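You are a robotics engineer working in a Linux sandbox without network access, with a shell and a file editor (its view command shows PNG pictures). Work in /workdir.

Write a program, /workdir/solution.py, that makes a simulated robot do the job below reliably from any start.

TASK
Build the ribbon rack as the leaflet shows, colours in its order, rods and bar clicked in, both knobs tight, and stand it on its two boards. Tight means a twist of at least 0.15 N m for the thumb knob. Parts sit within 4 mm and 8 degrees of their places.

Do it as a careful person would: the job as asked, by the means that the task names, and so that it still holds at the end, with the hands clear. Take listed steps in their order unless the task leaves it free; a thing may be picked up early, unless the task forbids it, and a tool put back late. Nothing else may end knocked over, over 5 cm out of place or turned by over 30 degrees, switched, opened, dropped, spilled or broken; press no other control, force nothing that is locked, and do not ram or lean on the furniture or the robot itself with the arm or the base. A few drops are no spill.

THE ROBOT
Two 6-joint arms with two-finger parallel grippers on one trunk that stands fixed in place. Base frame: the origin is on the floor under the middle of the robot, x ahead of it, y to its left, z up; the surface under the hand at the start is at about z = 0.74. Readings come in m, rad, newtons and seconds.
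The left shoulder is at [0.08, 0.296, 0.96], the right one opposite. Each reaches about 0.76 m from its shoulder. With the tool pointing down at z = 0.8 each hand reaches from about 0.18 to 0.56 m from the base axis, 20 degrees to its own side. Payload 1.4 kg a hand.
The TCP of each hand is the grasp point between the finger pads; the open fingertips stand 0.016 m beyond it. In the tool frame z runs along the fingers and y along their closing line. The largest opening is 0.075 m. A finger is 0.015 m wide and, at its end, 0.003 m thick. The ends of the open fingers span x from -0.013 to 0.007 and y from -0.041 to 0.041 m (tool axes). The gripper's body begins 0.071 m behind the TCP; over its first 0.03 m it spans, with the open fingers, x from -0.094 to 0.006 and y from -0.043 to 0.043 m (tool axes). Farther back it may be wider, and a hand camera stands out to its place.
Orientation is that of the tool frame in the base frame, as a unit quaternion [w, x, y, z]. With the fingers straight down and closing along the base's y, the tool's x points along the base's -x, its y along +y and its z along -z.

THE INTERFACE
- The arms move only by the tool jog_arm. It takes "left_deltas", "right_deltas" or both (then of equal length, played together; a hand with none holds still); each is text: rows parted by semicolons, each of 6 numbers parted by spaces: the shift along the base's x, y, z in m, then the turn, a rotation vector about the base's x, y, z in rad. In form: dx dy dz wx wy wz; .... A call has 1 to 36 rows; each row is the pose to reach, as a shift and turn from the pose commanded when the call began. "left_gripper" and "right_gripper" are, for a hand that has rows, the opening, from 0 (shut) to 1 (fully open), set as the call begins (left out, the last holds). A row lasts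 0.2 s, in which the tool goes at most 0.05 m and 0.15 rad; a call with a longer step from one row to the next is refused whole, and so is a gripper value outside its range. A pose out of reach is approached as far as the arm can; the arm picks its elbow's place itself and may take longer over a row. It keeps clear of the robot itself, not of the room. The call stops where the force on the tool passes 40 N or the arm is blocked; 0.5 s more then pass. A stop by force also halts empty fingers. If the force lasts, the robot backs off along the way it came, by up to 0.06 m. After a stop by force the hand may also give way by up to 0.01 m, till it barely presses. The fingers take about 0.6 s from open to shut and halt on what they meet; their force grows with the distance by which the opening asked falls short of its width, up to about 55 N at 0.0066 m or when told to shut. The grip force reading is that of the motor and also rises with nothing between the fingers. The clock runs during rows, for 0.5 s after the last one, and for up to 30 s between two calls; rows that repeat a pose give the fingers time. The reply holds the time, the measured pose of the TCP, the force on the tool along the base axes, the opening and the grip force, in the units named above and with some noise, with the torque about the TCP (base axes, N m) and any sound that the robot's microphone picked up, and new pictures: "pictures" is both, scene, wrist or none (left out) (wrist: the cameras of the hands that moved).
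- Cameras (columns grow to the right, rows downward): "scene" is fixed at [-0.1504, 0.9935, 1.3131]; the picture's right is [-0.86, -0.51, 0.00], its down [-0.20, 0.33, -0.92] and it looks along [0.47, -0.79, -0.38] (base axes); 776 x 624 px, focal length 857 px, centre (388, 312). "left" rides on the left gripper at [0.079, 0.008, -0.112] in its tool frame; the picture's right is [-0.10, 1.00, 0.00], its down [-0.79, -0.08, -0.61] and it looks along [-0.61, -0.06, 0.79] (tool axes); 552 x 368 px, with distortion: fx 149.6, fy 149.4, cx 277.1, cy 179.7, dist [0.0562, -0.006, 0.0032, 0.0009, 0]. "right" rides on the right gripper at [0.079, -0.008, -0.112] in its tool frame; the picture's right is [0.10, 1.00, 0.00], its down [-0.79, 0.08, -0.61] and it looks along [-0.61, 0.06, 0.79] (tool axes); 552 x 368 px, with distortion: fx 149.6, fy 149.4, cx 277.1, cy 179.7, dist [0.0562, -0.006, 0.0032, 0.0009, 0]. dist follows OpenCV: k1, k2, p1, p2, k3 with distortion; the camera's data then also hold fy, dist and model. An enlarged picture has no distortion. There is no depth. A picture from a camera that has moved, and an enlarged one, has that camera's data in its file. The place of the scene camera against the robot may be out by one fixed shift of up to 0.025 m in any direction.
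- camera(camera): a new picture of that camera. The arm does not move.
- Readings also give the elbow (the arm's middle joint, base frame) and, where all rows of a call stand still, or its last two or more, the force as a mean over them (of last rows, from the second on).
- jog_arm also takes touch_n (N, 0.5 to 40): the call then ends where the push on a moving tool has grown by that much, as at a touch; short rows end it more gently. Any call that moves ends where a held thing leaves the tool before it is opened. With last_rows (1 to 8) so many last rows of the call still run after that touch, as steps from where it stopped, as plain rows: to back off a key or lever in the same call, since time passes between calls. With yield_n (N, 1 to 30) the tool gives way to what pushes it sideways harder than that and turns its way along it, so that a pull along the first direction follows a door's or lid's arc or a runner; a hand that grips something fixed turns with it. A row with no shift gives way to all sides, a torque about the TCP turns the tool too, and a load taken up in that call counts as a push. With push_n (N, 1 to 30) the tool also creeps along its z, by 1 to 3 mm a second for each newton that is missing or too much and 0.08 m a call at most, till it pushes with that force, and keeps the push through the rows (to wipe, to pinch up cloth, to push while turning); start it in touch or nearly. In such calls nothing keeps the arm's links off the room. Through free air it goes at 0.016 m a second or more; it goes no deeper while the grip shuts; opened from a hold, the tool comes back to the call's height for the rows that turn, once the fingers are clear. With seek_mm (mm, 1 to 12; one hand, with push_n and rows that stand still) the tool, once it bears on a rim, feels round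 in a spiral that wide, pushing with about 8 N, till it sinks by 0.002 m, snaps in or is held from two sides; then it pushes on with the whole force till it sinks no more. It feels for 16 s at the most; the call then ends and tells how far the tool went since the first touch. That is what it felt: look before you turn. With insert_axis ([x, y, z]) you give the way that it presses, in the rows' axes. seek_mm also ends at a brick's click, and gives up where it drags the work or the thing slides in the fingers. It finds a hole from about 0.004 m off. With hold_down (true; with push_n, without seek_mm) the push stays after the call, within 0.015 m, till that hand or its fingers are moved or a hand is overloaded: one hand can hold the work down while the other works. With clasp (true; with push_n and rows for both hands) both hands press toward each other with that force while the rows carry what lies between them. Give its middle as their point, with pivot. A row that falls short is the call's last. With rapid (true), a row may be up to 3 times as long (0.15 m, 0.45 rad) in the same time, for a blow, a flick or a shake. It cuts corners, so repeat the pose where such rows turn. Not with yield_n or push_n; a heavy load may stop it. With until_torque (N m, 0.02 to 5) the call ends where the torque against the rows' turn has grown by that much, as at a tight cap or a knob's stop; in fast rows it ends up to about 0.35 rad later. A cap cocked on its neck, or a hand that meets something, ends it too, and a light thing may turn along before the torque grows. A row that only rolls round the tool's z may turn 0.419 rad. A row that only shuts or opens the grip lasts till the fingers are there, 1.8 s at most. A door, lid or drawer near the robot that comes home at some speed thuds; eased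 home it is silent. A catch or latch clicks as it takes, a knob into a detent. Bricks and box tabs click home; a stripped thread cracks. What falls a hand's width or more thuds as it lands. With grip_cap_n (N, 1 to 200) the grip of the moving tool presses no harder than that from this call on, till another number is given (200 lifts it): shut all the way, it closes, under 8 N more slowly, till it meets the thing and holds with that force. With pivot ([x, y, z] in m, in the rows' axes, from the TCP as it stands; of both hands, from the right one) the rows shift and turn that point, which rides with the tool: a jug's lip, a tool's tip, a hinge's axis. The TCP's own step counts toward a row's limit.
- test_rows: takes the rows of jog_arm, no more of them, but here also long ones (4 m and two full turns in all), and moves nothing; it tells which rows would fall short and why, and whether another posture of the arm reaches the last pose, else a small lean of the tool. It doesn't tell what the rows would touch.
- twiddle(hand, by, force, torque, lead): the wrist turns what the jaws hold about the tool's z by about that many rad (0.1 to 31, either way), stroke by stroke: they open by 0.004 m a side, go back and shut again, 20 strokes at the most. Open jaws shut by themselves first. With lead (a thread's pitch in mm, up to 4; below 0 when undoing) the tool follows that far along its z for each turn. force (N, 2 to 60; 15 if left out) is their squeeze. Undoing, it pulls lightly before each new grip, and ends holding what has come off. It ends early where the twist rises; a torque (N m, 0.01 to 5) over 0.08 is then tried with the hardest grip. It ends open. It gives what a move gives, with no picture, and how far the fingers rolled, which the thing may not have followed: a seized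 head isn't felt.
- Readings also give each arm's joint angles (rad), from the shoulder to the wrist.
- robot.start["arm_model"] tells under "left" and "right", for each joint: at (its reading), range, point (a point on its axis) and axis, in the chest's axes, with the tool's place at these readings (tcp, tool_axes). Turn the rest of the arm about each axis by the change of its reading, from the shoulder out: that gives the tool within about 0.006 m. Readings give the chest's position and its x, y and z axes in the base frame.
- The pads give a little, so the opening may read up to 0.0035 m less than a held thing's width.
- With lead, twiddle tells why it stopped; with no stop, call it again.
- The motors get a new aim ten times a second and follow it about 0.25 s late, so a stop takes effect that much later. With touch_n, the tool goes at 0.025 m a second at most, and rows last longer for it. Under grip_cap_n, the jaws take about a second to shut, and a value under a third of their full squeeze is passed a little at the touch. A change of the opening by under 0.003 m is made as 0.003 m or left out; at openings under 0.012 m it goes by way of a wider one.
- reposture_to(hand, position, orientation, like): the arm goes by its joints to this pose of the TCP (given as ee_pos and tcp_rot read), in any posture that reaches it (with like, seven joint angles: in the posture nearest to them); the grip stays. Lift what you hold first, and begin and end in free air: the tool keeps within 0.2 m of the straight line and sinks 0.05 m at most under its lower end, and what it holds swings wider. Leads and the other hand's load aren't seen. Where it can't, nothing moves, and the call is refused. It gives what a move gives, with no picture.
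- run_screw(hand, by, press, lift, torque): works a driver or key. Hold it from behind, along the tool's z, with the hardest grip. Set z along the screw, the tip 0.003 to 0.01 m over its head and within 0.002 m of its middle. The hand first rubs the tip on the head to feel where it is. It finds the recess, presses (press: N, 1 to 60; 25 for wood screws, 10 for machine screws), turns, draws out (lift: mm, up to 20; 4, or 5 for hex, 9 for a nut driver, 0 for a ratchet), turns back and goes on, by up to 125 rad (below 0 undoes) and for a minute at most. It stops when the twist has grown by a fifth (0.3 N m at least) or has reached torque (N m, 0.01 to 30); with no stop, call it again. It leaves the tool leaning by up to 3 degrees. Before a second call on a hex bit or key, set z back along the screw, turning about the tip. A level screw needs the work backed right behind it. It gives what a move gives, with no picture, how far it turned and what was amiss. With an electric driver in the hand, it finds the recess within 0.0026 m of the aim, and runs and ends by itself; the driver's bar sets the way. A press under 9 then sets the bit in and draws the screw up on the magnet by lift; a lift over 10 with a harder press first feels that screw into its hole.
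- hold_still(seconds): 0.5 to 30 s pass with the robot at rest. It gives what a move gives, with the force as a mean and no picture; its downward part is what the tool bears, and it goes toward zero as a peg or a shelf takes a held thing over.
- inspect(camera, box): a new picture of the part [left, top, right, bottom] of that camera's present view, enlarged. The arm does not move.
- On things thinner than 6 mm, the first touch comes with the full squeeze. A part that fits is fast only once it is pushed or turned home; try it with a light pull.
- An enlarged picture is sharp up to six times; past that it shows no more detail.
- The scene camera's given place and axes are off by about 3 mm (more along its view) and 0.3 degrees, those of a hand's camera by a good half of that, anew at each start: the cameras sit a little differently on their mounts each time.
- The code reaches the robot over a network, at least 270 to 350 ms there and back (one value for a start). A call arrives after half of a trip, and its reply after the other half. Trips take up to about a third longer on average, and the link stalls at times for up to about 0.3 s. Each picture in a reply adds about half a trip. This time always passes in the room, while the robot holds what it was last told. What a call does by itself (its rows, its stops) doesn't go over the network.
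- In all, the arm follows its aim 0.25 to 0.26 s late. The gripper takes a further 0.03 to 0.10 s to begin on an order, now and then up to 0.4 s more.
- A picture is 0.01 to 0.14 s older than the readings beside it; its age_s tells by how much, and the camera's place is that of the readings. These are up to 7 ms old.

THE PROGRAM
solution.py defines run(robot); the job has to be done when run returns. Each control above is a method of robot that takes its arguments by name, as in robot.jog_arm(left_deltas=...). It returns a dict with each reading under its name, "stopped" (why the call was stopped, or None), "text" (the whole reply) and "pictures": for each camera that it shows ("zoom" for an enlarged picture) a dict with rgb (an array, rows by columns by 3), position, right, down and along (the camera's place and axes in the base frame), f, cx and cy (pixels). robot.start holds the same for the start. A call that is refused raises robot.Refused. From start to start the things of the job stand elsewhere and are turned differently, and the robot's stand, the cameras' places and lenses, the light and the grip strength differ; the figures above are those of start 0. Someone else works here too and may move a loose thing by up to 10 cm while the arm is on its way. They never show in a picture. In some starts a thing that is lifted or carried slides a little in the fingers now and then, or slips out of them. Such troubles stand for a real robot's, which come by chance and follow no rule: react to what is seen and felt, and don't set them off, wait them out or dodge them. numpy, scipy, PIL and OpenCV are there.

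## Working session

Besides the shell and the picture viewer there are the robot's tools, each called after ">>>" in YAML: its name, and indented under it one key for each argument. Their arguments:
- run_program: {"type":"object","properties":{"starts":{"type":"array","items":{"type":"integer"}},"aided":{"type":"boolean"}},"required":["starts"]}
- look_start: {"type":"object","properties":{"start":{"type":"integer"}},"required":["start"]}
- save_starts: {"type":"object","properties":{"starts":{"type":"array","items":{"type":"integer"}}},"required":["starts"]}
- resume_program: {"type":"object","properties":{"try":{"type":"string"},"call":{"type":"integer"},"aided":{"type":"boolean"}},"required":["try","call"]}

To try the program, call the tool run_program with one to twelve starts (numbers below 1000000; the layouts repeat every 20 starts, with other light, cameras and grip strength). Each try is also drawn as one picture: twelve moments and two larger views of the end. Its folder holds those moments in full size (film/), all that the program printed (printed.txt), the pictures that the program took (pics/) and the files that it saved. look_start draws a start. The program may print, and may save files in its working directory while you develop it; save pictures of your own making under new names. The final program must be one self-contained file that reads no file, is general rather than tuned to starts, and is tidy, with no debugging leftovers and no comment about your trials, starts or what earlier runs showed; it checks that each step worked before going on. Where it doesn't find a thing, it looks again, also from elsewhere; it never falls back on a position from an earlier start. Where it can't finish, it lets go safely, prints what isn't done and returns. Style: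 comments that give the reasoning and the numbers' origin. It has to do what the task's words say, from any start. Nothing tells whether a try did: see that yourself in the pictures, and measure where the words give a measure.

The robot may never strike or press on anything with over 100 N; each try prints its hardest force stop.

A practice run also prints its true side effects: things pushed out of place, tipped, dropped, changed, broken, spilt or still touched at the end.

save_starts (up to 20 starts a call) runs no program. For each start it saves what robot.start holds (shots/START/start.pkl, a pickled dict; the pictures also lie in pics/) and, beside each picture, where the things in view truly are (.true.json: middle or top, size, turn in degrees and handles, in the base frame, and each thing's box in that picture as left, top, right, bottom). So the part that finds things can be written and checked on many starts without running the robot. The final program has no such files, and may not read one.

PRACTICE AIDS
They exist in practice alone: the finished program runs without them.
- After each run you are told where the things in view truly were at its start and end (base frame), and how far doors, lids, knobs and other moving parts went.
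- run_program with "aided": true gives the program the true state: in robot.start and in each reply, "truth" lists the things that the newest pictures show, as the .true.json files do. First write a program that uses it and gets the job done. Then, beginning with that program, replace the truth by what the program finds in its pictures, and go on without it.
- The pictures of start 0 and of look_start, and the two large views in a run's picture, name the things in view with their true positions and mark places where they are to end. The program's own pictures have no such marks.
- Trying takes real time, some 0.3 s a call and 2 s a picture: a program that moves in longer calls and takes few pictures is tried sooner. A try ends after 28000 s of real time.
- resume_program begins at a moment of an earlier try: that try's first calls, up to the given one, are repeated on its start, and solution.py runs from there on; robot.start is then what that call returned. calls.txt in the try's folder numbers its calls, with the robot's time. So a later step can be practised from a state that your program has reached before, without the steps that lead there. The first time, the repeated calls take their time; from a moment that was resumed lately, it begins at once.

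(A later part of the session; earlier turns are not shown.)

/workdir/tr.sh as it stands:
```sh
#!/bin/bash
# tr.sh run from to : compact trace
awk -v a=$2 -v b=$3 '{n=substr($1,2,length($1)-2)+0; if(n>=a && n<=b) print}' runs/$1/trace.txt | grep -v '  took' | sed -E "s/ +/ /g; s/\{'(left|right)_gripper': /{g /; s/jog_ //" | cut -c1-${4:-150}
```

```bash
cd /workdir && cat src/h_job.py
```

```text
# ---------------------------------------------------------------------------------------------------------------------
# Handling parts.

class Hands(Bench):
    """Finds, fetches and sets down parts with whichever arm suits."""

    NUDGED, MOVED = doubt(3, 0.5, 0.3, 3), doubt(10, 1, 0.5, 10)
    SLID, SLID_FAR = doubt(0.8, 0.8, 1.2, 0.5), doubt(5, 5, 10, 5)

    def __init__(self, robot):
        super().__init__(robot)
        self.random = np.random.default_rng(0)
        self.whim = 0.0

    def riders(self, carrier):
        return [part for part in self.parts if part.found and part.rides_on(carrier)]

    def travel(self, arm, goal, opening=None, exact=False):
        load = [put(inverse(arm.pose) @ part.pose, part.skin[::3]) for part in self.riders(arm)]
        load = Block(np.concatenate(load)) if load else None
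        corners = Space(self, arm, moving=True).way(goal, max(arm.width, opening or 0), load)
        self.guard(arm, arm.move(*corners, opening=opening, exact=exact))

    def guard(self, arm, reply):
        """Checks that a move went through, and that what the hand held is still there."""
        for part in self.parts:
            if part.parent is arm and abs(arm.width + 1 * MM - girth(part)[0]) > 4 * MM:
                part.attach(None)
                part.found = False
                raise Mishap(f"the {part.name} is not in the fingers")
        if reply["stopped"]:
            raise Mishap(f"the {arm.side} arm was stopped: {reply['stopped']}")

    def station(self, arm, goal):
        if np.linalg.norm(twist_between(arm.pose, goal) * [1, 1, 1, 0.3, 0.3, 0.3]) > 25 * MM:
            self.travel(arm, goal, OPENING if not self.riders(arm) else None)

    def make_room(self, arm, point):
        """Takes the other arm away if it is near where this one is to work."""
        other = self.other(arm)
        if (other.pose[1, 3] - point[1]) * other.sign < 0.23:
            self.station(other, pose([0.28, 0.44 * other.sign, 0.97], tool_axes(0, 12 * DEG)))

    def watch(self, arm):
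        """Holds a camera where it sees the rack from the side, through the gap between its fingers."""
        rack = self.base.position
        self.station(arm, pose([rack[0], rack[1] + 0.28 * arm.sign, 0.91], tool_axes(-90 * DEG * arm.sign, 30 * DEG)))

    def other(self, arm):
        return self.right if arm is self.left else self.left

    def overlook(self, arm, x=0.30, y=0.22):
        self.travel(arm, pose([x, y * arm.sign, 0.99], tool_axes(0, 12 * DEG)))
        return arm.picture()

    def survey(self):
        """Finds all the parts, and learns how the cameras sit from the look of their own fingertips."""
        for arm in self.arms:
            arm.move(pose([0.30, 0.22 * arm.sign, 0.99], tool_axes(0, 12 * DEG)), opening=OPENING)
            self.see(arm.picture(arm.tips.edges(arm.camera.position)["at"]), arm.tips)
        for arm, parts in ((self.left, [self.base, *self.rolls.values()]),
                           (self.right, [self.lid, *self.rods, self.bar, *self.knobs])):
            overview = arm.picture()
            if self.base.found:
                self.look(arm, self.base)
            for part in parts:
                self.spot(arm, overview, part)
        for part in self.parts:
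            if not part.found:
                self.find(part)
        self.place_trays()

    def find(self, part):
        """Looks for a part from one place after another."""
        dbg("find", part.name)
        arms = sorted(self.arms, key=lambda arm: -arm.sign * part.position[1])
        for x, y in ((0.30, 0.22), (0.38, 0.05), (0.26, 0.36), (0.26, 0.05)):
            for arm in arms:
                self.make_room(arm, [x, y * arm.sign])
                if self.spot(arm, self.overlook(arm, x, y), part):
                    return
        raise Trouble(f"the {part.name} is nowhere to be seen")

    def track(self, arm, part, *doubts):
        """Learns where a part is from a picture, allowing for more and more that may have happened to it."""
        for sigma in doubts:
            part.loosen(sigma)
            if self.look(arm, part, margin=10 + 1500 * sigma[0])[0]:
                return True
        return False

    def keep_track(self, arm, part):
        if not self.track(arm, part, np.zeros(6), self.NUDGED, self.MOVED):
            part.found = False
            raise Mishap(f"the {part.name} is not where it was")

    def choose(self, part, goal):
        """The best arm and grip for taking a part to its goal, or None."""
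        rated = []
        carried = [part] + self.riders(part)
        for arm in self.arms:
            here, there = Space(self, arm), Space(self, arm, carried)
            for grip, mark in grips(part):
                hand = part.pose @ grip
                ease = here.ease(hand, girth(part)[1], self.headroom(part, hand))
                if ease > 0:
                    ease += goal.best(there, part, inverse(grip))[0]
                    rated.append((ease - mark + self.whim * self.random.normal(), arm, grip))
        ease, *choice = max(rated, key=lambda entry: entry[0], default=[-np.inf])
        dbg("choose", part.name, "%.2f" % ease, *([choice[0].side, _where_hand(part.pose @ choice[1])] if choice else []))
        return choice if ease > -np.inf else None

    def headroom(self, part, hand):
        """How far over its grip the hand has to be for the fingertips to clear the part by about 15 mm."""
        return round(put(part.pose, part.skin)[:, 2].max() + 32 * MM - hand[2, 3], 2)

    def pick(self, arm, part, grip):
        self.make_room(arm, part.position)
        rise = self.headroom(part, part.pose @ grip)
        self.travel(arm, shifted(part.pose @ grip, rise * UP), girth(part)[1], exact=True)
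        self.keep_track(arm, part)
        arm.settle(shifted(part.pose @ grip, rise * UP), 3 * MM)
        self.guard(arm, arm.move(part.pose @ grip, exact=True, touch_n=6))
        self.keep_track(arm, part)
        arm.settle(part.pose @ grip, 1.2 * MM, touch_n=6)
        reply = arm.grip(0)
        part.attach(arm)
        part.sunk = False
        part.loosen(doubt(1, 0.5, 1, 1))
        self.guard(arm, reply)
        self.guard(arm, arm.move(shifted(arm.pose, 25 * MM * UP), stride=8 * MM))
        self.check_hold(arm, part)

    def check_hold(self, arm, part):
        if not self.track(arm, part, self.SLID, self.SLID_FAR):
            raise Mishap(f"the {part.name} lies oddly in the fingers")

    def fetch(self, part, goal):
        """Gets a part into a hand that can take it to its goal. Gives the arm and the seat."""
        for _ in range(4):
            if not part.found:
                self.find(part)
            if part.parent not in self.arms:
                choice = self.choose(part, goal) or self.choose(part, self.stopover(part, goal))
                self.pick(choice[0], part, choice[1])
            arm = part.parent
            seat = goal.best(Space(self, arm), part, part.local)[1]
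            if seat is not None:
                return arm, seat
            self.lay(part, self.stopover(part, goal))
        raise Mishap(f"no grip suits the {part.name}")

    def stopover(self, part, goal):
        """A free place on the table or a tray that the part can be taken to now, and to its goal from there."""
        parent, local = part.parent, part.local
        carried = [part] + self.riders(part)
        space = Space(self, self.left, carried)
        shape, home = Block(part.skin[::3]), goal.world(goal.seats[0])[:2, 3]
        spots = [(x, y) for x in np.arange(self.front + 50 * MM, 0.46, 25 * MM) for y in np.arange(-0.3, 0.31, 25 * MM)]
        spots.sort(key=lambda spot: np.linalg.norm(spot - (home + part.position[:2]) / 2) + 2 * abs(spot[0] - 0.33))
        for spot in spots:
            for frame in spun(pose([*spot, self.floor(spot)]))[::2 if part.kind == "board" else 24]:
                if shape.distance(put(inverse(frame), space.cloud)) < 12 * MM:
                    continue
                stop = Goal(None, [frame] if part.kind == "board" else spun(frame), 25 * MM)
                if parent in self.arms:
                    there = stop.best(Space(self, parent), part, local)[1] is not None
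                else:
                    there = self.choose(part, stop)
                part.parent, part.local = None, frame
                onward = there and self.choose(part, goal)
                part.parent, part.local = parent, local
                if onward:
                    return stop
        raise Trouble(f"the {part.name} cannot be reached")

    def bring(self, part, goal):
        """Fetches a part and holds it over its seat. Gives the arm, and the hand's pose for any height over the seat."""
        arm, seat = self.fetch(part, goal)

        def aim(height):
            return shifted(goal.world(seat), height * UP) @ inverse(part.local)

        self.make_room(arm, goal.world(seat)[:3, 3])
        self.travel(arm, aim(goal.rise), exact=True)
        return arm, aim

    def let_go(self, arm, part, onto, local, sigma, rise):
        arm.press(0)
        arm.grip(girth(part)[1] - 4 * MM)
        part.assume(onto, local, sigma)
        arm.move(shifted(arm.pose, rise * UP), stride=15 * MM)

    def lay(self, part, goal):
        """Puts a part down on the table or a tray."""
        arm, aim = self.bring(part, goal)
        self.check_hold(arm, part)
        arm.creep(aim(-1 * MM), touch_n=4)
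        self.guard(arm, arm.press(1))
        at = part.position
        flat = pose([*at[:2], self.floor(at)], swing(part.axis, UP) @ part.pose[:3, :3])
        self.let_go(arm, part, None, flat, doubt(3, 0.3, 0.1, 2), self.headroom(part, arm.pose))
        self.keep_track(arm, part)

    def line_up(self, arm, part, aim, height, landmarks):
        """Holds a part just over where it goes in, by what both cameras see of it and of the rack. One camera alone
        cannot tell well how far away a thing is."""
        self.check_hold(arm, part)
        self.keep_track(arm, self.base)
        self.watch(self.other(arm))
        for _ in range(2):
            self.look(self.other(arm), part, also=landmarks, margin=20)
            arm.settle(aim(height), 0.8 * MM, touch_n=4)
            self.look(arm, part, *landmarks)
        arm.settle(aim(height), 0.6 * MM, touch_n=4)

    def feel_in(self, arm, aim, mouth):
        """Lowers a part 5 mm into a fit whose rim it meets at the height `mouth`. If it stops on the rim, the soft arm
        presses with only 3 N; then spots round about are tried."""
        for shift in [(0, 0)] + [radius * np.array([np.cos(angle), np.sin(angle)]) for radius in (1.5 * MM, 3 * MM)
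                                 for angle in np.arange(6) * 140 * DEG]:
            target = shifted(aim(mouth - 5 * MM), [*shift, 0])
            self.guard(arm, arm.creep(target))
            dbg("feel", np.array(shift) * 1e3, twist_between(target, arm.pose)[:3] * 1e3)
            if arm.pose[2, 3] < target[2, 3] + 2 * MM:
                return True
            self.look(self.other(arm), self.riders(arm)[0], also=[self.base])
            arm.move(shifted(aim(mouth + 3 * MM), [*shift, 0]))
        return False

    def back_out(self, arm, aim, height, message):
        arm.press(0)
        arm.move(shifted(arm.pose, (aim(height)[2, 3] - arm.pose[2, 3]) * UP), stride=8 * MM)
        raise Mishap(message)


# ---------------------------------------------------------------------------------------------------------------------
# The job, in the leaflet's order.

STACKS = {"far": ["purple", "blue", "pink", "black"], "middle": ["red", "orange", "yellow", "green"]}


class Job(Hands):
    def lane(self, x):
        """The free lane between the trays' rims, along a rack whose middle is at `x`."""
        left, right = (put(tray.pose, tray.skin) for tray in self.trays)
        left, right = (rim[np.abs(rim[:, 0] - x) < BOARD_LENGTH / 2 + 5 * MM, 1] for rim in (left, right))
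        return right.max(), left.min()

    @property
    def front(self):
        """The table reaches at least this near."""
        return min(put(tray.pose, tray.skin)[:, 0].min() for tray in self.trays)

    def lay_base(self):
        # Both upright hands reach only about 0.45 m from their shoulders, so the rack is built near and midway.
        x = max(0.32, self.front + BOARD_LENGTH / 2 - 10 * MM)
        right, left = self.lane(x)
        y = np.clip(-0.01, right + 48 * MM, left - 48 * MM)
        self.lay(self.base, Goal(None, [pose([x, y, TABLE], turn(-90 * DEG * UP))], 25 * MM))

    def plant(self, rod, hole):
        seat = pose(HOLES[hole] + BOARD_THICK * UP)
        arm, aim = self.bring(rod, Goal(self.base, spun(seat), TENON + 15 * MM))

        self.line_up(arm, rod, aim, TENON + 4 * MM, [self.base])
        if not self.feel_in(arm, aim, TENON):
            self.back_out(arm, aim, TENON + 15 * MM, f"the {rod.name} did not find its hole")
        self.guard(arm, arm.creep(shifted(arm.pose, (aim(-1 * MM)[2, 3] - arm.pose[2, 3]) * UP)))
        self.base.loosen(doubt(2, 0, 0, 2))
        dbg("proud", (arm.pose[2, 3] - aim(0)[2, 3]) * 1e3)
        # It clicks in at 12 to 18 N.
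        if not any("snap" in arm.press(newtons)["text"] for newtons in (14, 20, 26, 32)):
            self.back_out(arm, aim, TENON + 15 * MM, f"the {rod.name} did not click in")
        self.let_go(arm, rod, self.base, seat, doubt(0.1, 0.2, 0.3, 0), self.headroom(rod, arm.pose))
        self.keep_track(arm, self.base)
        self.keep_track(arm, rod)

    def thread(self, colour, hole):
        roll, rod = self.rolls[colour], self.posts[hole]
        level = sum(ROLL_HEIGHTS[below] for below in STACKS[hole][:STACKS[hole].index(colour)])
        # The stud would meet the palm, so the lowest rolls slide the last part of the way by themselves.
        start = max(level, 50 * MM)
        top = SPAN + STUD - start
        arm, aim = self.bring(roll, Goal(rod, spun(pose(start * UP)), top + 15 * MM))
        self.line_up(arm, roll, aim, top + 4 * MM, [self.base, rod])
        space = Space(self, arm)
        low = min([0] + [height for height in np.arange(level - start, 0, 2 * MM)
                         if space.room(aim(height), arm.width)[1] > -5 * MM])
        arm.creep(aim(low + 1 * MM), touch_n=4)
        height = (inverse(rod.pose) @ roll.pose)[2, 3]
        dbg("roll at", put(inverse(rod.pose), roll.position) * 1e3, "wanted", (start + low) * 1e3)
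        self.base.loosen(doubt(1, 0, 0, 1))
        if height > start + low + 8 * MM:
            arm.press(0)
            arm.move(shifted(arm.pose, (SPAN + STUD + 15 * MM - height) * UP), stride=8 * MM)
            raise Mishap(f"the {roll.name} did not go onto its rod")
        self.let_go(arm, roll, rod, pose(level * UP), doubt(0.7, 0.5, 0.5, 0), SPAN + STUD + 15 * MM - height)
        self.keep_track(arm, self.base)
        self.keep_track(arm, roll)

    def close(self):
        seat = pose((BOARD_THICK + SPAN) * UP)
        arm, aim = self.bring(self.lid, Goal(self.base, [seat], STUD + 15 * MM))
        self.line_up(arm, self.lid, aim, STUD + 4 * MM, [self.base, self.bar, *self.rods])
        arm.creep(aim(-1 * MM), touch_n=4)
        dbg("lid at", put(inverse(self.base.pose), self.lid.position) * 1e3)
        self.guard(arm, arm.press(5, shake=True))
        dbg("lid at", put(inverse(self.base.pose), self.lid.position) * 1e3)
        proud = (inverse(self.base.pose @ seat) @ self.lid.pose)[2, 3]
        self.base.loosen(doubt(1, 0, 0, 1))
        if proud > 3 * MM:
            arm.press(0)
            arm.move(shifted(arm.pose, (STUD + 15 * MM - proud) * UP), stride=8 * MM)
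            raise Mishap("the closing board did not go onto the studs")
        self.let_go(arm, self.lid, self.base, seat, doubt(0.5, 0.5, 0.5, 0.5), 45 * MM)
        self.keep_track(arm, self.base)
        self.keep_track(arm, self.lid)

    def steps(self):
        self.posts = dict(zip(("middle", "far"), self.rods))
        yield "finding the parts", self.survey
        yield "laying the teal board", self.lay_base
        for hole, rod in {"bar": self.bar, **self.posts}.items():
            yield f"clicking the {rod.name} into the {hole} hole", partial(self.plant, rod, hole)
        for layer in range(4):
            for hole, colours in STACKS.items():
                yield f"putting on the {colours[layer]} roll", partial(self.thread, colours[layer], hole)
        yield "putting on the closing board", self.close

    def persist(self, name, step):
        for attempt in range(6):
            self.whim = 0.2 * attempt
            try:
                return step()
            except Mishap as mishap:
                print(f"While {name}: {mishap}.")
                dbg("MISHAP", mishap)
        raise Trouble(f"{name} failed again and again")


def run(robot):
    job = Job(robot)
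    for name, step in job.steps():
        checkpoint(job, name.replace(" ", "_"))
        job.persist(name, step)
    checkpoint(job, "end")
```

```bash
cd /workdir && ls runs/015_start0 | head -50; grep -n "=====\|MISHAP" runs/015_start0/trace.txt; grep -n "=====\|MISHAP" runs/015_start14/trace.txt
```

```text
calls.txt
ck000_finding_the_parts.pkl
ck022_laying_the_teal_board.pkl
ck042_clicking_the_guide_bar_into_the_bar_hole.pkl
ck071_clicking_the_rod_into_the_middle_hole.pkl
ck104_clicking_the_rod_into_the_far_hole.pkl
ck134_putting_on_the_purple_roll.pkl
film
film.png
log.pkl
pics
printed.txt
solution.py
trace.txt
v002.jpg
v004.jpg
v006.jpg
v007.jpg
v008.jpg
v009.jpg
v010.jpg
v011.jpg
v012.jpg
v013.jpg
v014.jpg
v016.jpg
v017.jpg
v018.jpg
v019.jpg
v020.jpg
v021.jpg
v022.jpg
v025.jpg
v028.jpg
v032.jpg
v036.jpg
v042.jpg
v045.jpg
v048.jpg
v051.jpg
v054.jpg
v055.jpg
v057.jpg
v059.jpg
v060.jpg
v061.jpg
v070.jpg
v071.jpg
v073.jpg
v076.jpg
1:[0] ===== finding_the_parts t 0 cpu 0
40:[22] ===== laying_the_teal_board t 5 cpu 2
67:[42] ===== clicking_the_guide_bar_into_the_bar_hole t 72 cpu 4
119:[71] ===== clicking_the_rod_into_the_middle_hole t 152 cpu 5
179:[104] ===== clicking_the_rod_into_the_far_hole t 242 cpu 7
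232:[134] ===== putting_on_the_purple_roll t 324 cpu 9
286:[163] MISHAP the teal board is not where it was
1:[0] ===== finding_the_parts t 0 cpu 0
41:[23] ===== laying_the_teal_board t 5 cpu 3
65:[40] ===== clicking_the_guide_bar_into_the_bar_hole t 61 cpu 4
178:[95] ===== clicking_the_rod_into_the_middle_hole t 186 cpu 6
233:[125] ===== clicking_the_rod_into_the_far_hole t 263 cpu 8
281:[150] ===== putting_on_the_purple_roll t 326 cpu 10
333:[174] ===== putting_on_the_red_roll t 388 cpu 13
380:[198] MISHAP the teal board is not where it was
```

```bash
cd /workdir && ./tr.sh 015_start0 42 165 170
```

```text
[42] match teal board q 0.95 n 275 s 1.6 mm [ 0. -0.1 1.8] deg [-0.5 0.1 -0.1] f 314
[42] ===== clicking_the_guide_bar_into_the_bar_hole t 72 cpu 4
[42] choose guide bar 5.69 right [ 530. -124. 825.] yaw -21 pitch 21
[43] ~ l 26r [-34.1 458.8 184.6] 12.4° {g 1.0} -> [282.9 439. 974. ] F [-1. 0. 0.] w 75.0 t80 
[44] ~ r 32r [250.6 311. -80.6] 23.2° {g 0.367} -> [ 524.8 -128.9 884.3] F [ 0. 1. -0.] w 27.1 t87 
[45] match guide bar q 0.84 n 176 s 2.5 mm [ 5.3 -3.4 3.6] deg [0.5 0.2 0. ] f 672
[46] ~ r 14r [ 5.4 -4.7 5.3] 0.4° -> [ 529.6 -133. 890.2] F [ 0. -0. -0.] w 27.1 t91 
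[47] ~ r 16r [ 0. -0.7 -70. ] 0.1° {'touch_n': 6} -> [ 530.4 -133.8 821.7] F [ 0. 0. -1.] w 27.1 t98 
[48] match guide bar q 0.90 n 187 s 1.5 mm [0.3 0.1 1.4] deg [ 0.2 0.1 -0.1] f 502
[49] ~ r 1r [0. 0. 0.] 0.0° {g 0.0} -> [ 530.4 -133.5 821.7] F [-0. -0. -0.] w 9.6 t100 
[50] ~ r 7r [ 0.2 0.5 25.6] 0.1° -> [ 530.4 -133.2 840.9] F [ 0. 1. -0.] w 9.6 t102 
[51] match guide bar q 0.85 n 100 s 0.7 mm [ 0. -0.2 -0.6] deg [ 0.1 0.5 -0. ] f 470
[52] ~ r 36r [-273.7 112.3 -2.9] 125.6° -> [256.6 -21.7 842.6] F [ 0. 0. -0.] w 9.6 t111 
[53] ~ r 2r [0. 0. 0.] 0.0° -> [256.6 -21.7 842.6] F [-0. 0. 0.] w 9.6 t112 
[54] match guide bar q 0.93 n 98 s 0.2 mm [-0. 0. -0.1] deg [-0.2 -0.1 0. ] f 467
[55] match teal board q 0.89 n 497 s 1.7 mm [4.2 1. 0.7] deg [-0.3 0.2 -0. ] f 385
[56] ~ l 22r [ 40.2 -172.4 -61.5] 91.7° {g 1.0} -> [322.9 267.2 914.8] F [0. 1. 0.] w 75.0 t119 
[57] match guide bar q 0.92 n 66 s 2.0 mm [ 2.4 2.5 -1.3] deg [0.5 0.9 0.2] f 707
[57] match teal board q 0.95 n 274 s 1.6 mm [0.3 1.8 0.5] deg [ 0. -0.3 -0.1] f 707
[58] ~ r 14r [ 4. 2.4 -10.2] 0.5° {'touch_n': 4} -> [260.6 -18.8 832.7] F [-0. -0. -1.] w 9.6 t124 
[59] match guide bar q 0.90 n 49 s 0.8 mm [-0.1 0. 0. ] deg [ 0. 0.1 -0. ] f 250
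[59] match teal board q 0.91 n 363 s 1.4 mm [-0.6 0.2 0.3] deg [-0. 0.1 0.2] f 250
[60] match guide bar q 0.74 n 68 s 1.6 mm [ 0.3 -0.1 0.2] deg [0.1 0.2 0. ] f 712
[60] match teal board q 0.88 n 280 s 1.1 mm [ 0.1 0.2 -0.1] deg [-0. -0.1 0. ] f 712
[61] match guide bar q 0.96 n 52 s 0.6 mm [-0. 0.1 -0. ] deg [ 0. -0. 0.] f 252
[61] match teal board q 0.89 n 363 s 0.7 mm [ 0. -0.1 -0. ] deg [-0. 0.1 0. ] f 252
[62] ~ r 14r [-0.6 0.3 0.2] 0.1° {'touch_n': 4} -> [260. -19. 832.2] F [-0. 0. -1.] w 9.6 t130 
[63] ~ r 13r [ 0. 0.2 -8.5] 0.1° -> [260.6 -18.7 824.5] F [0. 0. 0.] w 9.6 t133 
[63] feel [0. 0.] [ 0.5 -0. 0.63]
[64] ~ r 13r [ 0.5 -0.1 -8. ] 0.2° -> [260.9 -18.4 818.4] F [-0. -1. 0.] w 9.6 t136 
[64] proud 1.5500368150249688
[65] ~ r 15r [-19.2 -30.9 -24.8] 8.0° -> [261.1 -20.5 816.8] F [ 0. 0. 12.] w 9.6 t140 
[66] ~ r 9r [ -8.7 -15.6 -11. ] 3.8° -> [260.8 -21.7 815.4] F [-1. 1. 17.] T [-0.18 -0.02 -0.03] w 9.6 t143 heard: snap
[67] ~ r 19r [28.1 43.6 35.3] 11.6° -> [260.9 -19.2 817.4] F [-0. 1. 1.] w 9.6 t148 
[68] ~ r 1r [0. 0. 0.] 0.0° {g 0.313} -> [260.8 -19.2 817.4] F [1. 1. 0.] w 23.6 t149 
[69] ~ r 8r [ 0.3 3.3 71.8] 0.9° -> [261.7 -17.3 886.1] F [ 1. 0. -1.] w 23.6 t152 
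[70] match teal board q 0.94 n 435 s 1.0 mm [-0.3 -0.1 0.5] deg [-0. 0.2 0.2] f 438
[71] match guide bar q 0.91 n 161 s 0.5 mm [-0. -0. 0.1] deg [-0.1 -0. 0. ] f 632
[71] ===== clicking_the_rod_into_the_middle_hole t 152 cpu 5
[71] choose rod 5.53 right [ 528. -181. 824.] yaw -6 pitch 32
[72] ~ r 36r [ 266.6 -170.1 12.6] 110.7° {g 0.367} -> [ 528.5 -187.7 901.8] F [0. 0. 0.] w 27.6 t161 
[73] match rod q 0.88 n 175 s 1.0 mm [ 1.5 0. -0.6] deg [-0.1 -0. 0. ] f 524
[74] ~ r 14r [ 0.8 -0.4 -2. ] 0.4° -> [ 528.7 -188.5 899.5] F [-1. -0. -0.] w 27.6 t166 
[75] ~ r 16r [ -0.2 -0.4 -80.3] 0.1° {'touch_n': 6} -> [ 529.8 -188.5 818. ] F [0. 0. 0.] w 27.6 t172 
[76] match rod q 0.69 n 171 s 0.8 mm [0.2 0.5 0. ] deg [-0.1 -0.1 -0. ] f 407
[77] ~ r 1r [0. 0. 0.] 0.0° {g 0.0} -> [ 529.8 -188.3 818. ] F [-0. -1. 0.] w 10.6 t174 
[78] ~ r 7r [ 0.5 0.5 24.6] 0.1° -> [ 527.5 -188.6 838.7] F [-0. 0. -0.] w 10.6 t177 
[79] match rod q 0.85 n 94 s 0.4 mm [ 0.1 -0.5 0.1] deg [-0. -0.3 -0. ] f 386
[80] ~ r 31r [-219.6 169.9 -2.7] 80.5° -> [309. -19. 839.9] F [-0. 0. -0.] w 10.6 t185 
[81] match rod q 0.82 n 126 s 2.0 mm [-0.3 -2. 2.1] deg [-0.7 0.2 0. ] f 386
[82] match teal board q 0.91 n 459 s 0.9 mm [-0.1 -0.3 0.2] deg [0. 0.2 0. ] f 437
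[83] match rod q 0.76 n 77 s 3.9 mm [ 0.5 3. -0.5] deg [ 0.1 -0.4 -0.1] f 662
[83] match teal board q 0.92 n 239 s 4.2 mm [-0.6 -2.2 0.2] deg [-0. 0. -0.2] f 662
[84] ~ r 14r [ 0.9 -0.3 -11.5] 1.2° {'touch_n': 4} -> [308.6 -20. 827.3] F [-1. 0. -1.] w 10.6 t191 
[85] ~ r 14r [1. 0.7 0.6] 0.3° {'touch_n': 4} -> [311. -17.8 828.8] F [-0. 0. -0.] w 10.6 t194 
[86] ~ r 14r [-0.4 -0.6 -0.3] 0.2° {'touch_n': 4} -> [310.8 -19.1 828.3] F [ 0. -0. -0.] w 10.6 t198 
[87] match rod q 0.89 n 77 s 0.5 mm [-0.1 -0. 0. ] deg [ 0. 0. -0.] f 286
[87] match teal board q 0.87 n 320 s 0.5 mm [ 0.4 0.1 -0.1] deg [0. 0. 0.] f 286
[88] match rod q 0.89 n 65 s 4.5 mm [ 0.1 0.4 -0.7] deg [ 0.2 -0.7 -0.2] f 667
[88] match teal board q 0.93 n 250 s 2.4 mm [-0.3 -0.2 0.2] deg [ 0. 0. -0.] f 667
[89] match rod q 0.87 n 84 s 1.0 mm [-0.1 -0.1 0.1] deg [-0.1 0.1 -0. ] f 288
[89] match teal board q 0.87 n 312 s 1.2 mm [ 0.2 0. -0.1] deg [-0. -0.1 -0. ] f 288
[90] ~ r 14r [ 0.6 -0.2 0.5] 0.5° {'touch_n': 4} -> [311.8 -19.1 829.1] F [ 0. -1. 0.] w 10.6 t204 
[91] ~ r 14r [-0.4 -0. -0.2] 0.1° {'touch_n': 4} -> [311.3 -20. 829.1] F [-0. 0. -0.] w 10.6 t208 
[92] ~ r 14r [-0.1 0.5 -0.2] 0.1° {'touch_n': 4} -> [310.4 -19.3 828.4] F [ 0. -0. 0.] w 10.6 t211 
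[93] ~ r 14r [0.4 0.1 0.2] 0.1° {'touch_n': 4} -> [311.2 -19.5 828.1] F [-0. -1. 0.] w 10.6 t215 
[94] ~ r 13r [-0.1 0.2 -8.6] 0.0° -> [312.3 -17.6 825.2] F [-1. -1. 3.] w 10.6 t218 
[94] feel [0. 0.] [1.27 1.5 5.59]
[95] match rod q 0.89 n 83 s 2.7 mm [0.9 1.2 0.1] deg [ 0.2 -0.5 -0.1] f 874
[95] match teal board q 0.91 n 285 s 0.8 mm [-0. 0.2 0. ] deg [-0. 0. 0.] f 874
[96] ~ r 4r [-0.6 -0.8 7.9] 0.4° -> [309.6 -20.7 825.9] F [0. 0. 0.] w 10.6 t221 
[97] ~ r 13r [ 1.4 0.1 -8. ] 0.1° -> [311.6 -19. 820.3] F [-0. 0. -0.] w 10.6 t224 
[97] feel [1.5 0. ] [-0.28 0.74 0.72]
[98] ~ r 13r [-0.3 0.8 -8. ] 0.1° -> [312.4 -18.3 814.8] F [-0. -1. 1.] w 10.6 t228 
[98] proud 2.2718744543585023
[99] ~ r 20r [-35.2 -41.8 -34.5] 12.6° -> [311.1 -20.8 811.8] F [-1. -0. 13.] T [-0.1 -0.15 0. ] w 10.6 t233 heard: snap
[100] ~ r 19r [34.7 40.1 34.7] 12.0° -> [312.2 -19.2 813.6] F [ 0. -0. -1.] w 10.6 t238 
[101] ~ r 1r [0. 0. 0.] 0.0° {g 0.313} -> [311.6 -19.3 813.5] F [1. 0. 0.] w 23.7 t239 
[102] ~ r 10r [ 1.1 2.4 91.4] 0.4° -> [312.8 -16.9 901.8] F [-1. -0. 0.] w 23.7 t242 
[103] match teal board q 0.91 n 439 s 0.7 mm [1.4 0.7 0.3] deg [ 0.1 -0. 0.2] f 475
[104] match rod q 0.88 n 172 s 0.6 mm [-0.1 0. -0.1] deg [ 0.1 -0.1 -0. ] f 512
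[104] ===== clicking_the_rod_into_the_far_hole t 242 cpu 7
[104] choose rod 5.47 right [ 531. -236. 825.] yaw 15 pitch 22
[105] ~ r 30r [ 217.4 -224.6 -1.6] 61.6° {g 0.367} -> [ 529.5 -242. 901.7] F [-1. 0. -0.] w 27.8 t250 
[106] match rod q 0.97 n 181 s 0.8 mm [ 0.5 0.2 -0.4] deg [-0.1 -0.1 -0. ] f 623
[107] ~ r 16r [ -0.6 -0.8 -80.4] 0.4° {'touch_n': 6} -> [ 530. -242.8 822.2] F [ 0. 1. -0.] w 27.8 t258 
[108] match rod q 0.77 n 173 s 0.6 mm [-0.2 0.1 0.4] deg [ 0. -0.1 -0. ] f 437
[109] ~ r 14r [-1.1 -0.3 0. ] 0.2° {'touch_n': 6} -> [ 528.5 -243.1 822.7] F [-1. -0. 0.] w 27.8 t262 
[110] ~ r 1r [0. 0. 0.] 0.0° {g 0.0} -> [ 528.9 -243. 823.1] F [-1. 0. -1.] w 10.8 t264 
[111] ~ r 7r [ 0.6 0.4 25.7] 0.1° -> [ 527.7 -243.4 843.9] F [-1. 0. -1.] w 10.8 t266 
[112] match rod q 0.87 n 108 s 1.3 mm [-0.3 0.5 0.8] deg [-0.2 1.5 -0. ] f 419
[113] ~ r 33r [-150.1 222.3 -3.4] 90.7° -> [377.9 -20.4 844.5] F [-0. -0. 0.] w 10.8 t274 
[114] match rod q 0.89 n 106 s 1.4 mm [ 0.5 -0.9 1.1] deg [-0.3 -0.2 0. ] f 413
[115] match teal board q 0.95 n 471 s 1.0 mm [ 0.8 -0.5 0.1] deg [ 0.1 0.1 -0.1] f 543
[116] match rod q 0.87 n 87 s 3.4 mm [-0.1 2.3 -1.9] deg [-1. 0. -0.1] f 665
[116] match teal board q 0.98 n 238 s 2.0 mm [-0.1 -1.1 0.1] deg [-0. 0. 0.1] f 665
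[117] ~ r 14r [ 1.6 -3.3 -10.2] 1.7° {'touch_n': 4} -> [379.8 -24.2 833.6] F [ 0. -0. 0.] w 10.8 t280 
[118] match rod q 0.65 n 86 s 1.2 mm [ 0. -0.3 -0. ] deg [ 0.1 -0. -0. ] f 318
[118] match teal board q 0.86 n 268 s 0.7 mm [-0.4 0.4 0.1] deg [ 0. 0. -0.] f 318
[119] match rod q 0.83 n 84 s 3.9 mm [ 0.1 -0. 0.2] deg [0.4 0.6 0.2] f 670
[119] match teal board q 0.87 n 239 s 0.7 mm [-0. -0.2 0.1] deg [ 0. -0. 0.] f 670
[120] ~ r 14r [-0.9 1.5 0.4] 0.7° {'touch_n': 4} -> [379.8 -22.9 834.2] F [-0. 1. -0.] w 10.8 t286 
[121] ~ r 14r [-0.4 0.2 0. ] 0.0° {'touch_n': 4} -> [379.3 -22.9 834.3] F [0. 0. 1.] w 10.8 t290 
[122] match rod q 0.77 n 82 s 1.3 mm [ 0.1 -0.1 -0. ] deg [ 0.1 -0. -0. ] f 316
[122] match teal board q 0.89 n 281 s 0.8 mm [-0.2 0.2 0.1] deg [-0. 0.1 0.1] f 316
[123] ~ r 14r [-0.3 0.6 0.1] 0.0° {'touch_n': 4} -> [378.5 -21.8 835.2] F [ 0. 0. -1.] w 10.8 t294 
[124] ~ r 14r [ 0.3 -0.2 -0.5] 0.2° {'touch_n': 4} -> [378.2 -22.3 833.4] F [-0. 0. -0.] w 10.8 t298 
[125] ~ r 14r [0.5 0. 0.6] 0.1° {'touch_n': 4} -> [379.8 -21.2 836. ] F [-1. -0. 0.] w 10.8 t301 
[126] ~ r 14r [-0.5 -0.6 -1. ] 0.1° {'touch_n': 4} -> [378.2 -22.1 834.3] F [ 0. 1. -0.] w 10.8 t305 
[127] ~ r 13r [ 0.4 -0.2 -9. ] 0.1° -> [379.7 -22.3 826.2] F [ 0. 0. -0.] w 10.8 t308 
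[127] feel [0. 0.] [ 0.63 -0. 1.02]
[128] ~ r 13r [ 0.7 -0.1 -8.1] 0.3° -> [379.6 -22.2 819.9] F [ 0. -1. 1.] w 10.8 t312 
[128] proud 1.795281069078003
[129] ~ r 16r [-25. -26.3 -35.4] 8.7° -> [379.4 -24.1 817.2] F [-0. -1. 14.] w 10.8 t316 heard: snap
[130] ~ r 16r [24.7 24.6 35.4] 8.3° -> [379.4 -22.6 819.7] F [0. 0. 1.] w 10.8 t320 
[131] ~ r 1r [0. 0. 0.] 0.0° {g 0.313} -> [379.7 -22.9 819.7] F [-1. 0. -0.] w 23.8 t322 
[132] ~ r 9r [ 0.8 1.9 82.3] 0.3° -> [380.2 -22.3 895.4] F [-1. 0. -0.] w 23.8 t324 
[133] match teal board q 0.97 n 409 s 0.8 mm [ 0. -0.3 0.1] deg [0.1 0.2 0. ] f 543
[134] match rod q 0.76 n 173 s 0.5 mm [-0. -0. 0.2] deg [ 0.1 -0.1 -0. ] f 584
[134] ===== putting_on_the_purple_roll t 324 cpu 9
[134] choose purple roll 5.40 left [345. 285. 764.] yaw -7 pitch 18
[135] ~ l 31r [ 28.8 14. -105.2] 83.2° {g 0.907} -> [353.3 280.5 809.7] F [ 0. -0. 1.] w 67.9 t333 
[136] match purple roll q 0.94 n 259 s 1.0 mm [-1.8 -0.1 -0.6] deg [ 0.1 -0. -0. ] f 902
[137] ~ l 14r [-2.1 -0.5 -2.5] 0.2° -> [350.4 279.7 805.9] F [ 1. -0. 1.] w 67.9 t338 
[138] ~ l 15r [ 0.2 0.1 -39.5] 0.2° {'touch_n': 6} -> [350.7 279.1 766.7] F [-0. 0. -1.] w 67.9 t343 
[139] match purple roll q 0.93 n 259 s 1.3 mm [-0.5 1.2 -0.3] deg [ 0. -0. -0.] f 902
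[140] ~ l 14r [-0.3 1.7 -0.2] 0.1° {'touch_n': 6} -> [350. 281. 766.8] F [ 0. 0. -0.] w 67.9 t347 
[141] ~ l 1r [0. 0. 0.] 0.0° {g 0.0} -> [349.6 281.2 767. ] F [ 1. -1. -0.] w 50.4 t349 
[142] ~ l 7r [-0.4 0.2 25.2] 0.1° -> [347.5 282. 789.4] F [-0. 0. -1.] w 50.4 t351 
[143] match purple roll q 0.93 n 259 s 0.2 mm [-0.1 -0.1 0.2] deg [-0.1 0.1 0. ] f 902
[144] ~ r 24r [-105.9 -415.1 70.3] 105.2° {g 1.0} -> [ 274.1 -435.4 969.6] F [-1. 1. 0.] w 74.8 t358 
[145] ~ l 29r [ 20. -295.5 120.6] 22.3° -> [370. -13.4 912.6] F [-0. 0. -0.] w 50.4 t365 
[146] match purple roll q 0.87 n 259 s 0.0 mm [ 0. 0. -0.] deg [ 0. -0. 0.] f 898
[147] match teal board q 0.72 n 251 s 0.8 mm [ 1. -0.1 0.5] deg [-0.2 -0. 0.1] f 403
[148] ~ r 22r [ 46.8 145.8 -60.8] 91.2° {g 1.0} -> [ 320.8 -293.2 908.4] F [0. 0. 1.] w 74.8 t371 
[149] match purple roll q 0.69 n 25 s 0.6 mm [-1.3 -0.1 -0.3] deg [0. 0.1 0.1] f 906
[149] match teal board unseen 0
[149] match rod q 0.85 n 81 s 1.1 mm [-0.3 1.5 1.7] deg [ 0.3 0.2 -0. ] f 906
[150] ~ l 14r [ 0.8 -0.6 -10.3] 0.2° {'touch_n': 4} -> [370.4 -14.4 903.1] F [-1. 0. -0.] w 50.4 t376 
[151] match purple roll q 0.76 n 103 s 0.5 mm [0. 0. 0.] deg [-0. -0. -0.] f 272
[151] match teal board q 0.84 n 142 s 0.3 mm [ 0.1 0.1 -0.2] deg [-0. -0. 0.] f 272
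[151] match rod q 0.52 n 55 s 2.3 mm [-0.2 0.2 1.1] deg [ 0.3 0.3 -0.1] f 272
[152] match purple roll q 0.79 n 21 s 0.7 mm [-0.2 -0.5 0.2] deg [0.1 0. 0. ] f 905
[152] match teal board unseen 0
[152] match rod q 0.91 n 93 s 0.7 mm [-0.1 -0. 0.1] deg [ 0.1 0.1 -0. ] f 905
[153] match purple roll q 0.81 n 105 s 1.0 mm [0. 0. 0.1] deg [-0.1 -0.1 -0. ] f 272
[153] match teal board q 0.85 n 135 s 0.4 mm [-0. 0. -0.1] deg [-0. 0. 0.] f 272
[153] match rod q 0.65 n 55 s 0.9 mm [ 0. -0. -0.3] deg [ 0.1 -0.1 0. ] f 272
[154] ~ l 14r [ 0.3 -0. -1.3] 0.2° {'touch_n': 4} -> [371. -13.8 900.2] F [-0. -0. 1.] w 50.4 t382 
[155] ~ l 14r [-0.1 -0.4 0.8] 0.2° {'touch_n': 4} -> [371. -14.5 900.8] F [-1. 0. -0.] w 50.4 t386 
[156] ~ l 36r [ 0.1 0.4 -70. ] 0.5° {'touch_n': 4} -> [370.7 -15. 833.6] F [-1. -0. -0.] w 50.4 t394 
[157] ~ l 13r [ -0.9 -1.2 -11.4] 0.4° {'touch_n': 4} -> [370.4 -15.2 820.2] F [-0. -0. -0.] w 50.4 t398 
[157] roll at [-0.15 0.53 39.34] wanted 38.000000000000036
[158] ~ l 4r [0.2 0.1 0.6] 0.2° -> [370.4 -15.2 820.1] F [ 1. -0. 0.] w 50.4 t400 
[159] ~ l 1r [0. 0. 0.] 0.0° {g 0.853} -> [370.6 -15.6 821.1] F [-1. 1. 1.] w 64.3 t401 
[160] ~ l 10r [ 0.9 0.6 93.4] 0.0° -> [371.2 -14. 910.8] F [ 1. 0. -1.] w 64.3 t404 
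[161] match teal board q 0.48 n 224 s 0.6 mm [-0.1 0.2 0.2] deg [-0.1 0.1 0. ] f 401
[162] match teal board q 0.54 n 209 s 1.4 mm [-0.1 -0. -0. ] deg [-0.5 0.1 0. ] f 377
[163] match teal board q 0.50 n 181 s 1.0 mm [-0.2 -0. -0.1] deg [-0.6 -0. 0.1] f 334
[163] MISHAP the teal board is not where it was
[163] choose purple roll -inf
[163] choose purple roll -inf
[163] choose purple roll -inf
[163] choose purple roll -inf
[163] choose purple roll -inf
[163] choose purple roll -inf
[163] choose purple roll -inf
[163] choose purple roll -inf
[163] choose purple roll -inf
[163] choose purple roll -inf
[163] choose purple roll -inf
[163] choose purple roll -inf
[163] choose purple roll -inf
[163] choose purple roll -inf
[163] choose purple roll -inf
[163] choose purple roll -inf
[163] choose purple roll -inf
[163] choose purple roll -inf
[163] choose purple roll -inf
[163] choose purple roll -inf
[163] choose purple roll -inf
[163] choose purple roll -inf
[163] choose purple roll -inf
[163] choose purple roll -inf
[163] choose purple roll -inf
[163] choose purple roll -inf
[163] choose purple roll -inf
[163] choose purple roll -inf
[163] choose purple roll -inf
[163] choose purple roll -inf
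[163] choose purple roll -inf
[163] choose purple roll -inf
[163] choose purple roll -inf
[163] choose purple roll -inf
[163] choose purple roll -inf
[163] choose purple roll -inf
[163] choose purple roll -inf
[163] choose purple roll -inf
[163] choose purple roll -inf
[163] choose purple roll -inf
[163] choose purple roll -inf
[163] choose purple roll -inf
[163] Traceback (most recent call last):
```

```bash
cd /workdir && python mont.py w/m.png 3 runs/015_start0/v161.jpg runs/015_start0/v147.jpg runs/015_start0/v149.jpg runs/015_start0/v151.jpg runs/015_start14/v196.jpg runs/015_start0/v133.jpg; cat mont.py; cat replay.py
```

```text
import sys
from PIL import Image, ImageDraw
out=sys.argv[1]; cols=int(sys.argv[2]); fs=sys.argv[3:]
ims=[Image.open(f).convert('RGB') for f in fs]
w=min(i.width for i in ims); 
ims=[i.resize((w,int(i.height*w/i.width))) if i.width!=w else i for i in ims]
h=max(i.height for i in ims)
W=Image.new('RGB',(w*cols,h*((len(ims)+cols-1)//cols)))
for j,i in enumerate(ims):
    W.paste(i,((j%cols)*w,(j//cols)*h)); ImageDraw.Draw(W).text(((j%cols)*w+3,(j//cols)*h+3),fs[j].split('/')[-1],fill=(255,255,0))
if W.width>1700: W=W.resize((1700,int(W.height*1700/W.width)),Image.LANCZOS)
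W.save(out)
import sys,pickle,os,glob,importlib.util
def load():
    spec=importlib.util.spec_from_file_location('solution','/workdir/solution.py'); S=importlib.util.module_from_spec(spec); spec.loader.exec_module(S); return S
class End(BaseException): pass
class Fake:
    class Refused(Exception): pass
    def __init__(s,S,log,stop=None): s.S=S; s.log=log; s.i=0; s.start=S._unpack(log[0][2]); s.stop=stop or len(log)-1
    def __getattr__(s,name):
        def call(**kw):
            s.i+=1
            if s.i>s.stop: raise End('end of log')
            if s.log[s.i][0]!=name: raise End('diverged at %d: %s vs %s'%(s.i,name,s.log[s.i][0]))
            r=s.log[s.i][2]
            if isinstance(r,str): raise s.Refused(r)
            return s.S._unpack(r)
        return call
def replay(run,stop=None,S=None,save=True):
    S=S or load(); S.DEV.offline=True; S.DEV.out='/workdir/w/rp'; S.DEV.save=save; os.makedirs(S.DEV.out,exist_ok=True)
    if save:
        for f in glob.glob(S.DEV.out+'/*'): os.remove(f)
    try: S.run(Fake(S,pickle.load(open(run+'/log.pkl','rb')),stop))
    except End as e: print(e)
    return S
if __name__=='__main__': replay(sys.argv[1],int(sys.argv[2]) if len(sys.argv)>2 else None)
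```

View /workdir/w/m.png

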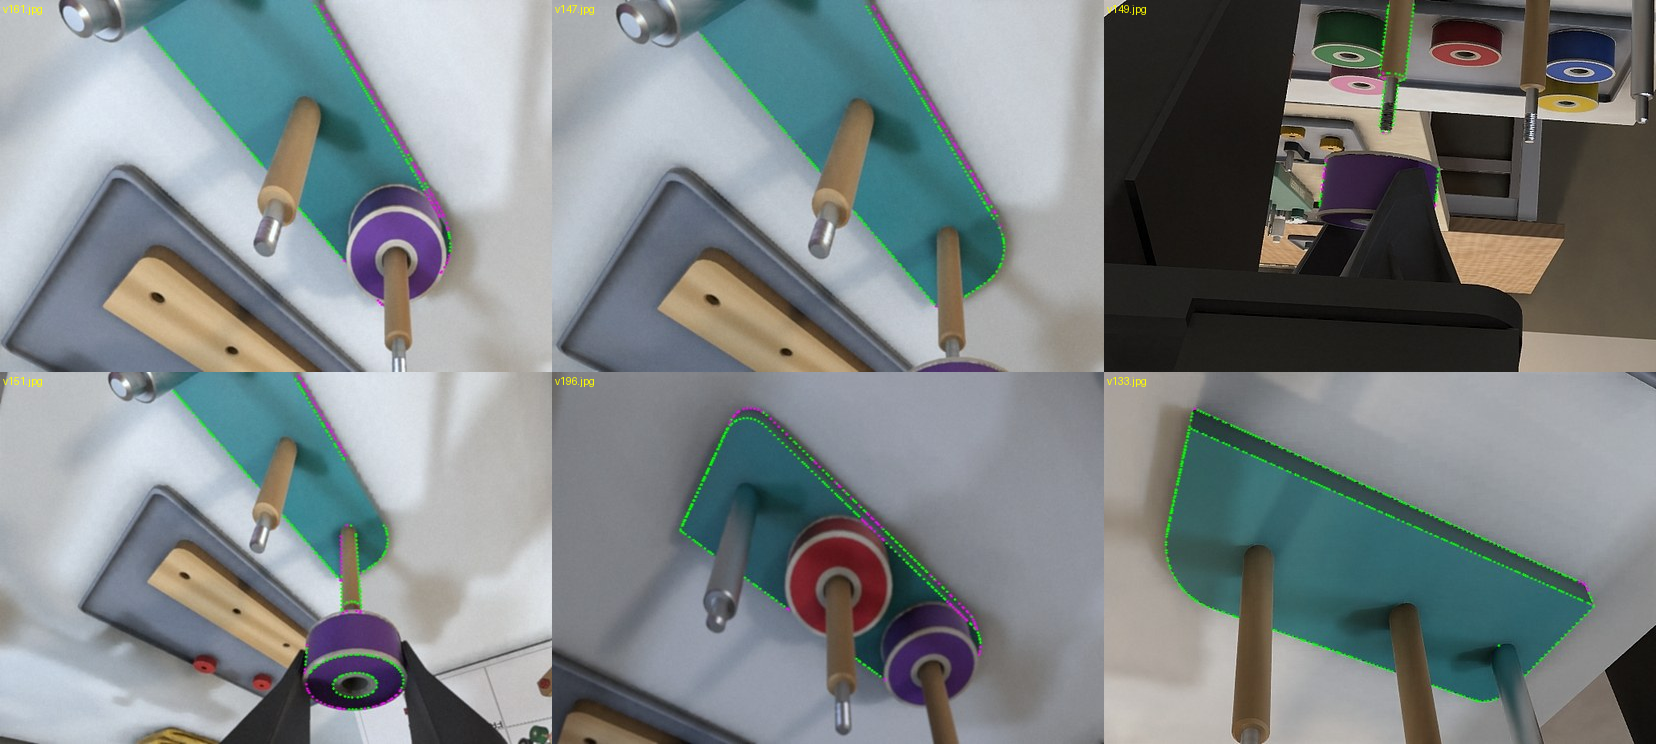

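```bash
cd /workdir && ls -la --time-style=full-iso runs/015_start0/{solution.py,trace.txt,v002.jpg,v161.jpg} runs/015_start14/{solution.py,trace.txt,v002.jpg,v196.jpg}; ls -ld --time-style=full-iso runs/* | tail -8; cat ed.py build.py; ls w; tail -5 runs/015_start14/calls.txt; cat runs/015_start14/printed.txt | tail
```

```text
-rw-r--r-- 1 agent agent 81858 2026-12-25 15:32:09.873798949 +0000 runs/015_start0/solution.py
-rw-r--r-- 1 agent agent 26482 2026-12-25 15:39:08.489126463 +0000 runs/015_start0/trace.txt
-rw-r--r-- 1 agent agent 32013 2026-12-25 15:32:16.293063934 +0000 runs/015_start0/v002.jpg
-rw-r--r-- 1 agent agent 31794 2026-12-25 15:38:43.352453857 +0000 runs/015_start0/v161.jpg
-rw-r--r-- 1 agent agent 81858 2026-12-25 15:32:10.003138522 +0000 runs/015_start14/solution.py
-rw-r--r-- 1 agent agent 34052 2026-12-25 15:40:10.776817349 +0000 runs/015_start14/trace.txt
-rw-r--r-- 1 agent agent 27499 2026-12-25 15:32:15.892739998 +0000 runs/015_start14/v002.jpg
-rw-r--r-- 1 agent agent 26296 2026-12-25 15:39:29.152223094 +0000 runs/015_start14/v196.jpg
drwxr-xr-x 4 agent agent 4096 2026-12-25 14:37:43.331250403 +0000 runs/010_start14
drwxr-xr-x 4 agent agent 4096 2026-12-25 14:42:16.735263474 +0000 runs/011_start14
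drwxr-xr-x 4 agent agent 4096 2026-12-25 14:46:05.919274430 +0000 runs/012_start4
drwxr-xr-x 4 agent agent 4096 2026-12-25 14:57:21.819306742 +0000 runs/013_start14
drwxr-xr-x 4 agent agent 4096 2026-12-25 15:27:47.427394018 +0000 runs/014_start0
drwxr-xr-x 4 agent agent 4096 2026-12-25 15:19:42.207370821 +0000 runs/014_start14
drwxr-xr-x 4 agent agent 4096 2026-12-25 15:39:21.759427211 +0000 runs/015_start0
drwxr-xr-x 4 agent agent 4096 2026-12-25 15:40:25.163430243 +0000 runs/015_start14
def sub(f,a,b,count=1):
    f='/workdir/src/'+f if '/' not in f else f
    s=open(f).read(); assert s.count(a)==count,(f,a,s.count(a)); open(f,'w').write(s.replace(a,b))
def cut(f,start,end,new):
    f='/workdir/src/'+f if '/' not in f else f
    s=open(f).read(); assert s.count(start)==1,(f,start,s.count(start)); i=s.index(start); j=len(s) if end is None else s.index(end,i); open(f,'w').write(s[:i]+new+s[j:])
import sys,glob,re
# usage: build.py final | dev [extra files...]
mode=sys.argv[1]; files=sorted(glob.glob('src/[a-h]_*.py'))
if mode=='dev': files+=sys.argv[2:]+['src/z_dev.py']
s='\n\n'.join(open(f).read().rstrip('\n')+'\n' for f in files)
if mode=='final': s=''.join(l for l in s.splitlines(True) if not re.match(r'\s*(dbg|checkpoint)\(',l))
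open('solution.py','w').write(s); compile(s,'solution.py','exec'); print(len(s.splitlines()),'lines')
a.txt
a2.pkl
b.txt
bl.py
chk.py
dims.pkl
dims.py
e1.py
empty.py
fr.py
geo.py
id.py
kp.py
lay.py
m.png
m1.png
m2.png
m3.png
mock.py
pl.py
rect.py
rp
sc0.png
sc1.png
sc2.png
sc3.png
sc4.png
smoke.py
su.py
t.py
t1.py
t2.py
t3.py
t4.py
t5.py
tips.py
194 438.9 s jog_arm
195 441.8 s jog_arm
196 442.2 s inspect
197 442.8 s inspect
198 443.4 s inspect
    arm, seat = self.fetch(part, goal)
                ~~~~~~~~~~^^^^^^^^^^^^
  File "solution.py", line 1316, in fetch
    choice = self.choose(part, goal) or self.choose(part, self.stopover(part, goal))
                                                          ~~~~~~~~~~~~~^^^^^^^^^^^^
  File "solution.py", line 1347, in stopover
    raise Trouble(f"the {part.name} cannot be reached")
sol.Trouble: the red roll cannot be reached

calls 198 pics 93 cpu 56
```

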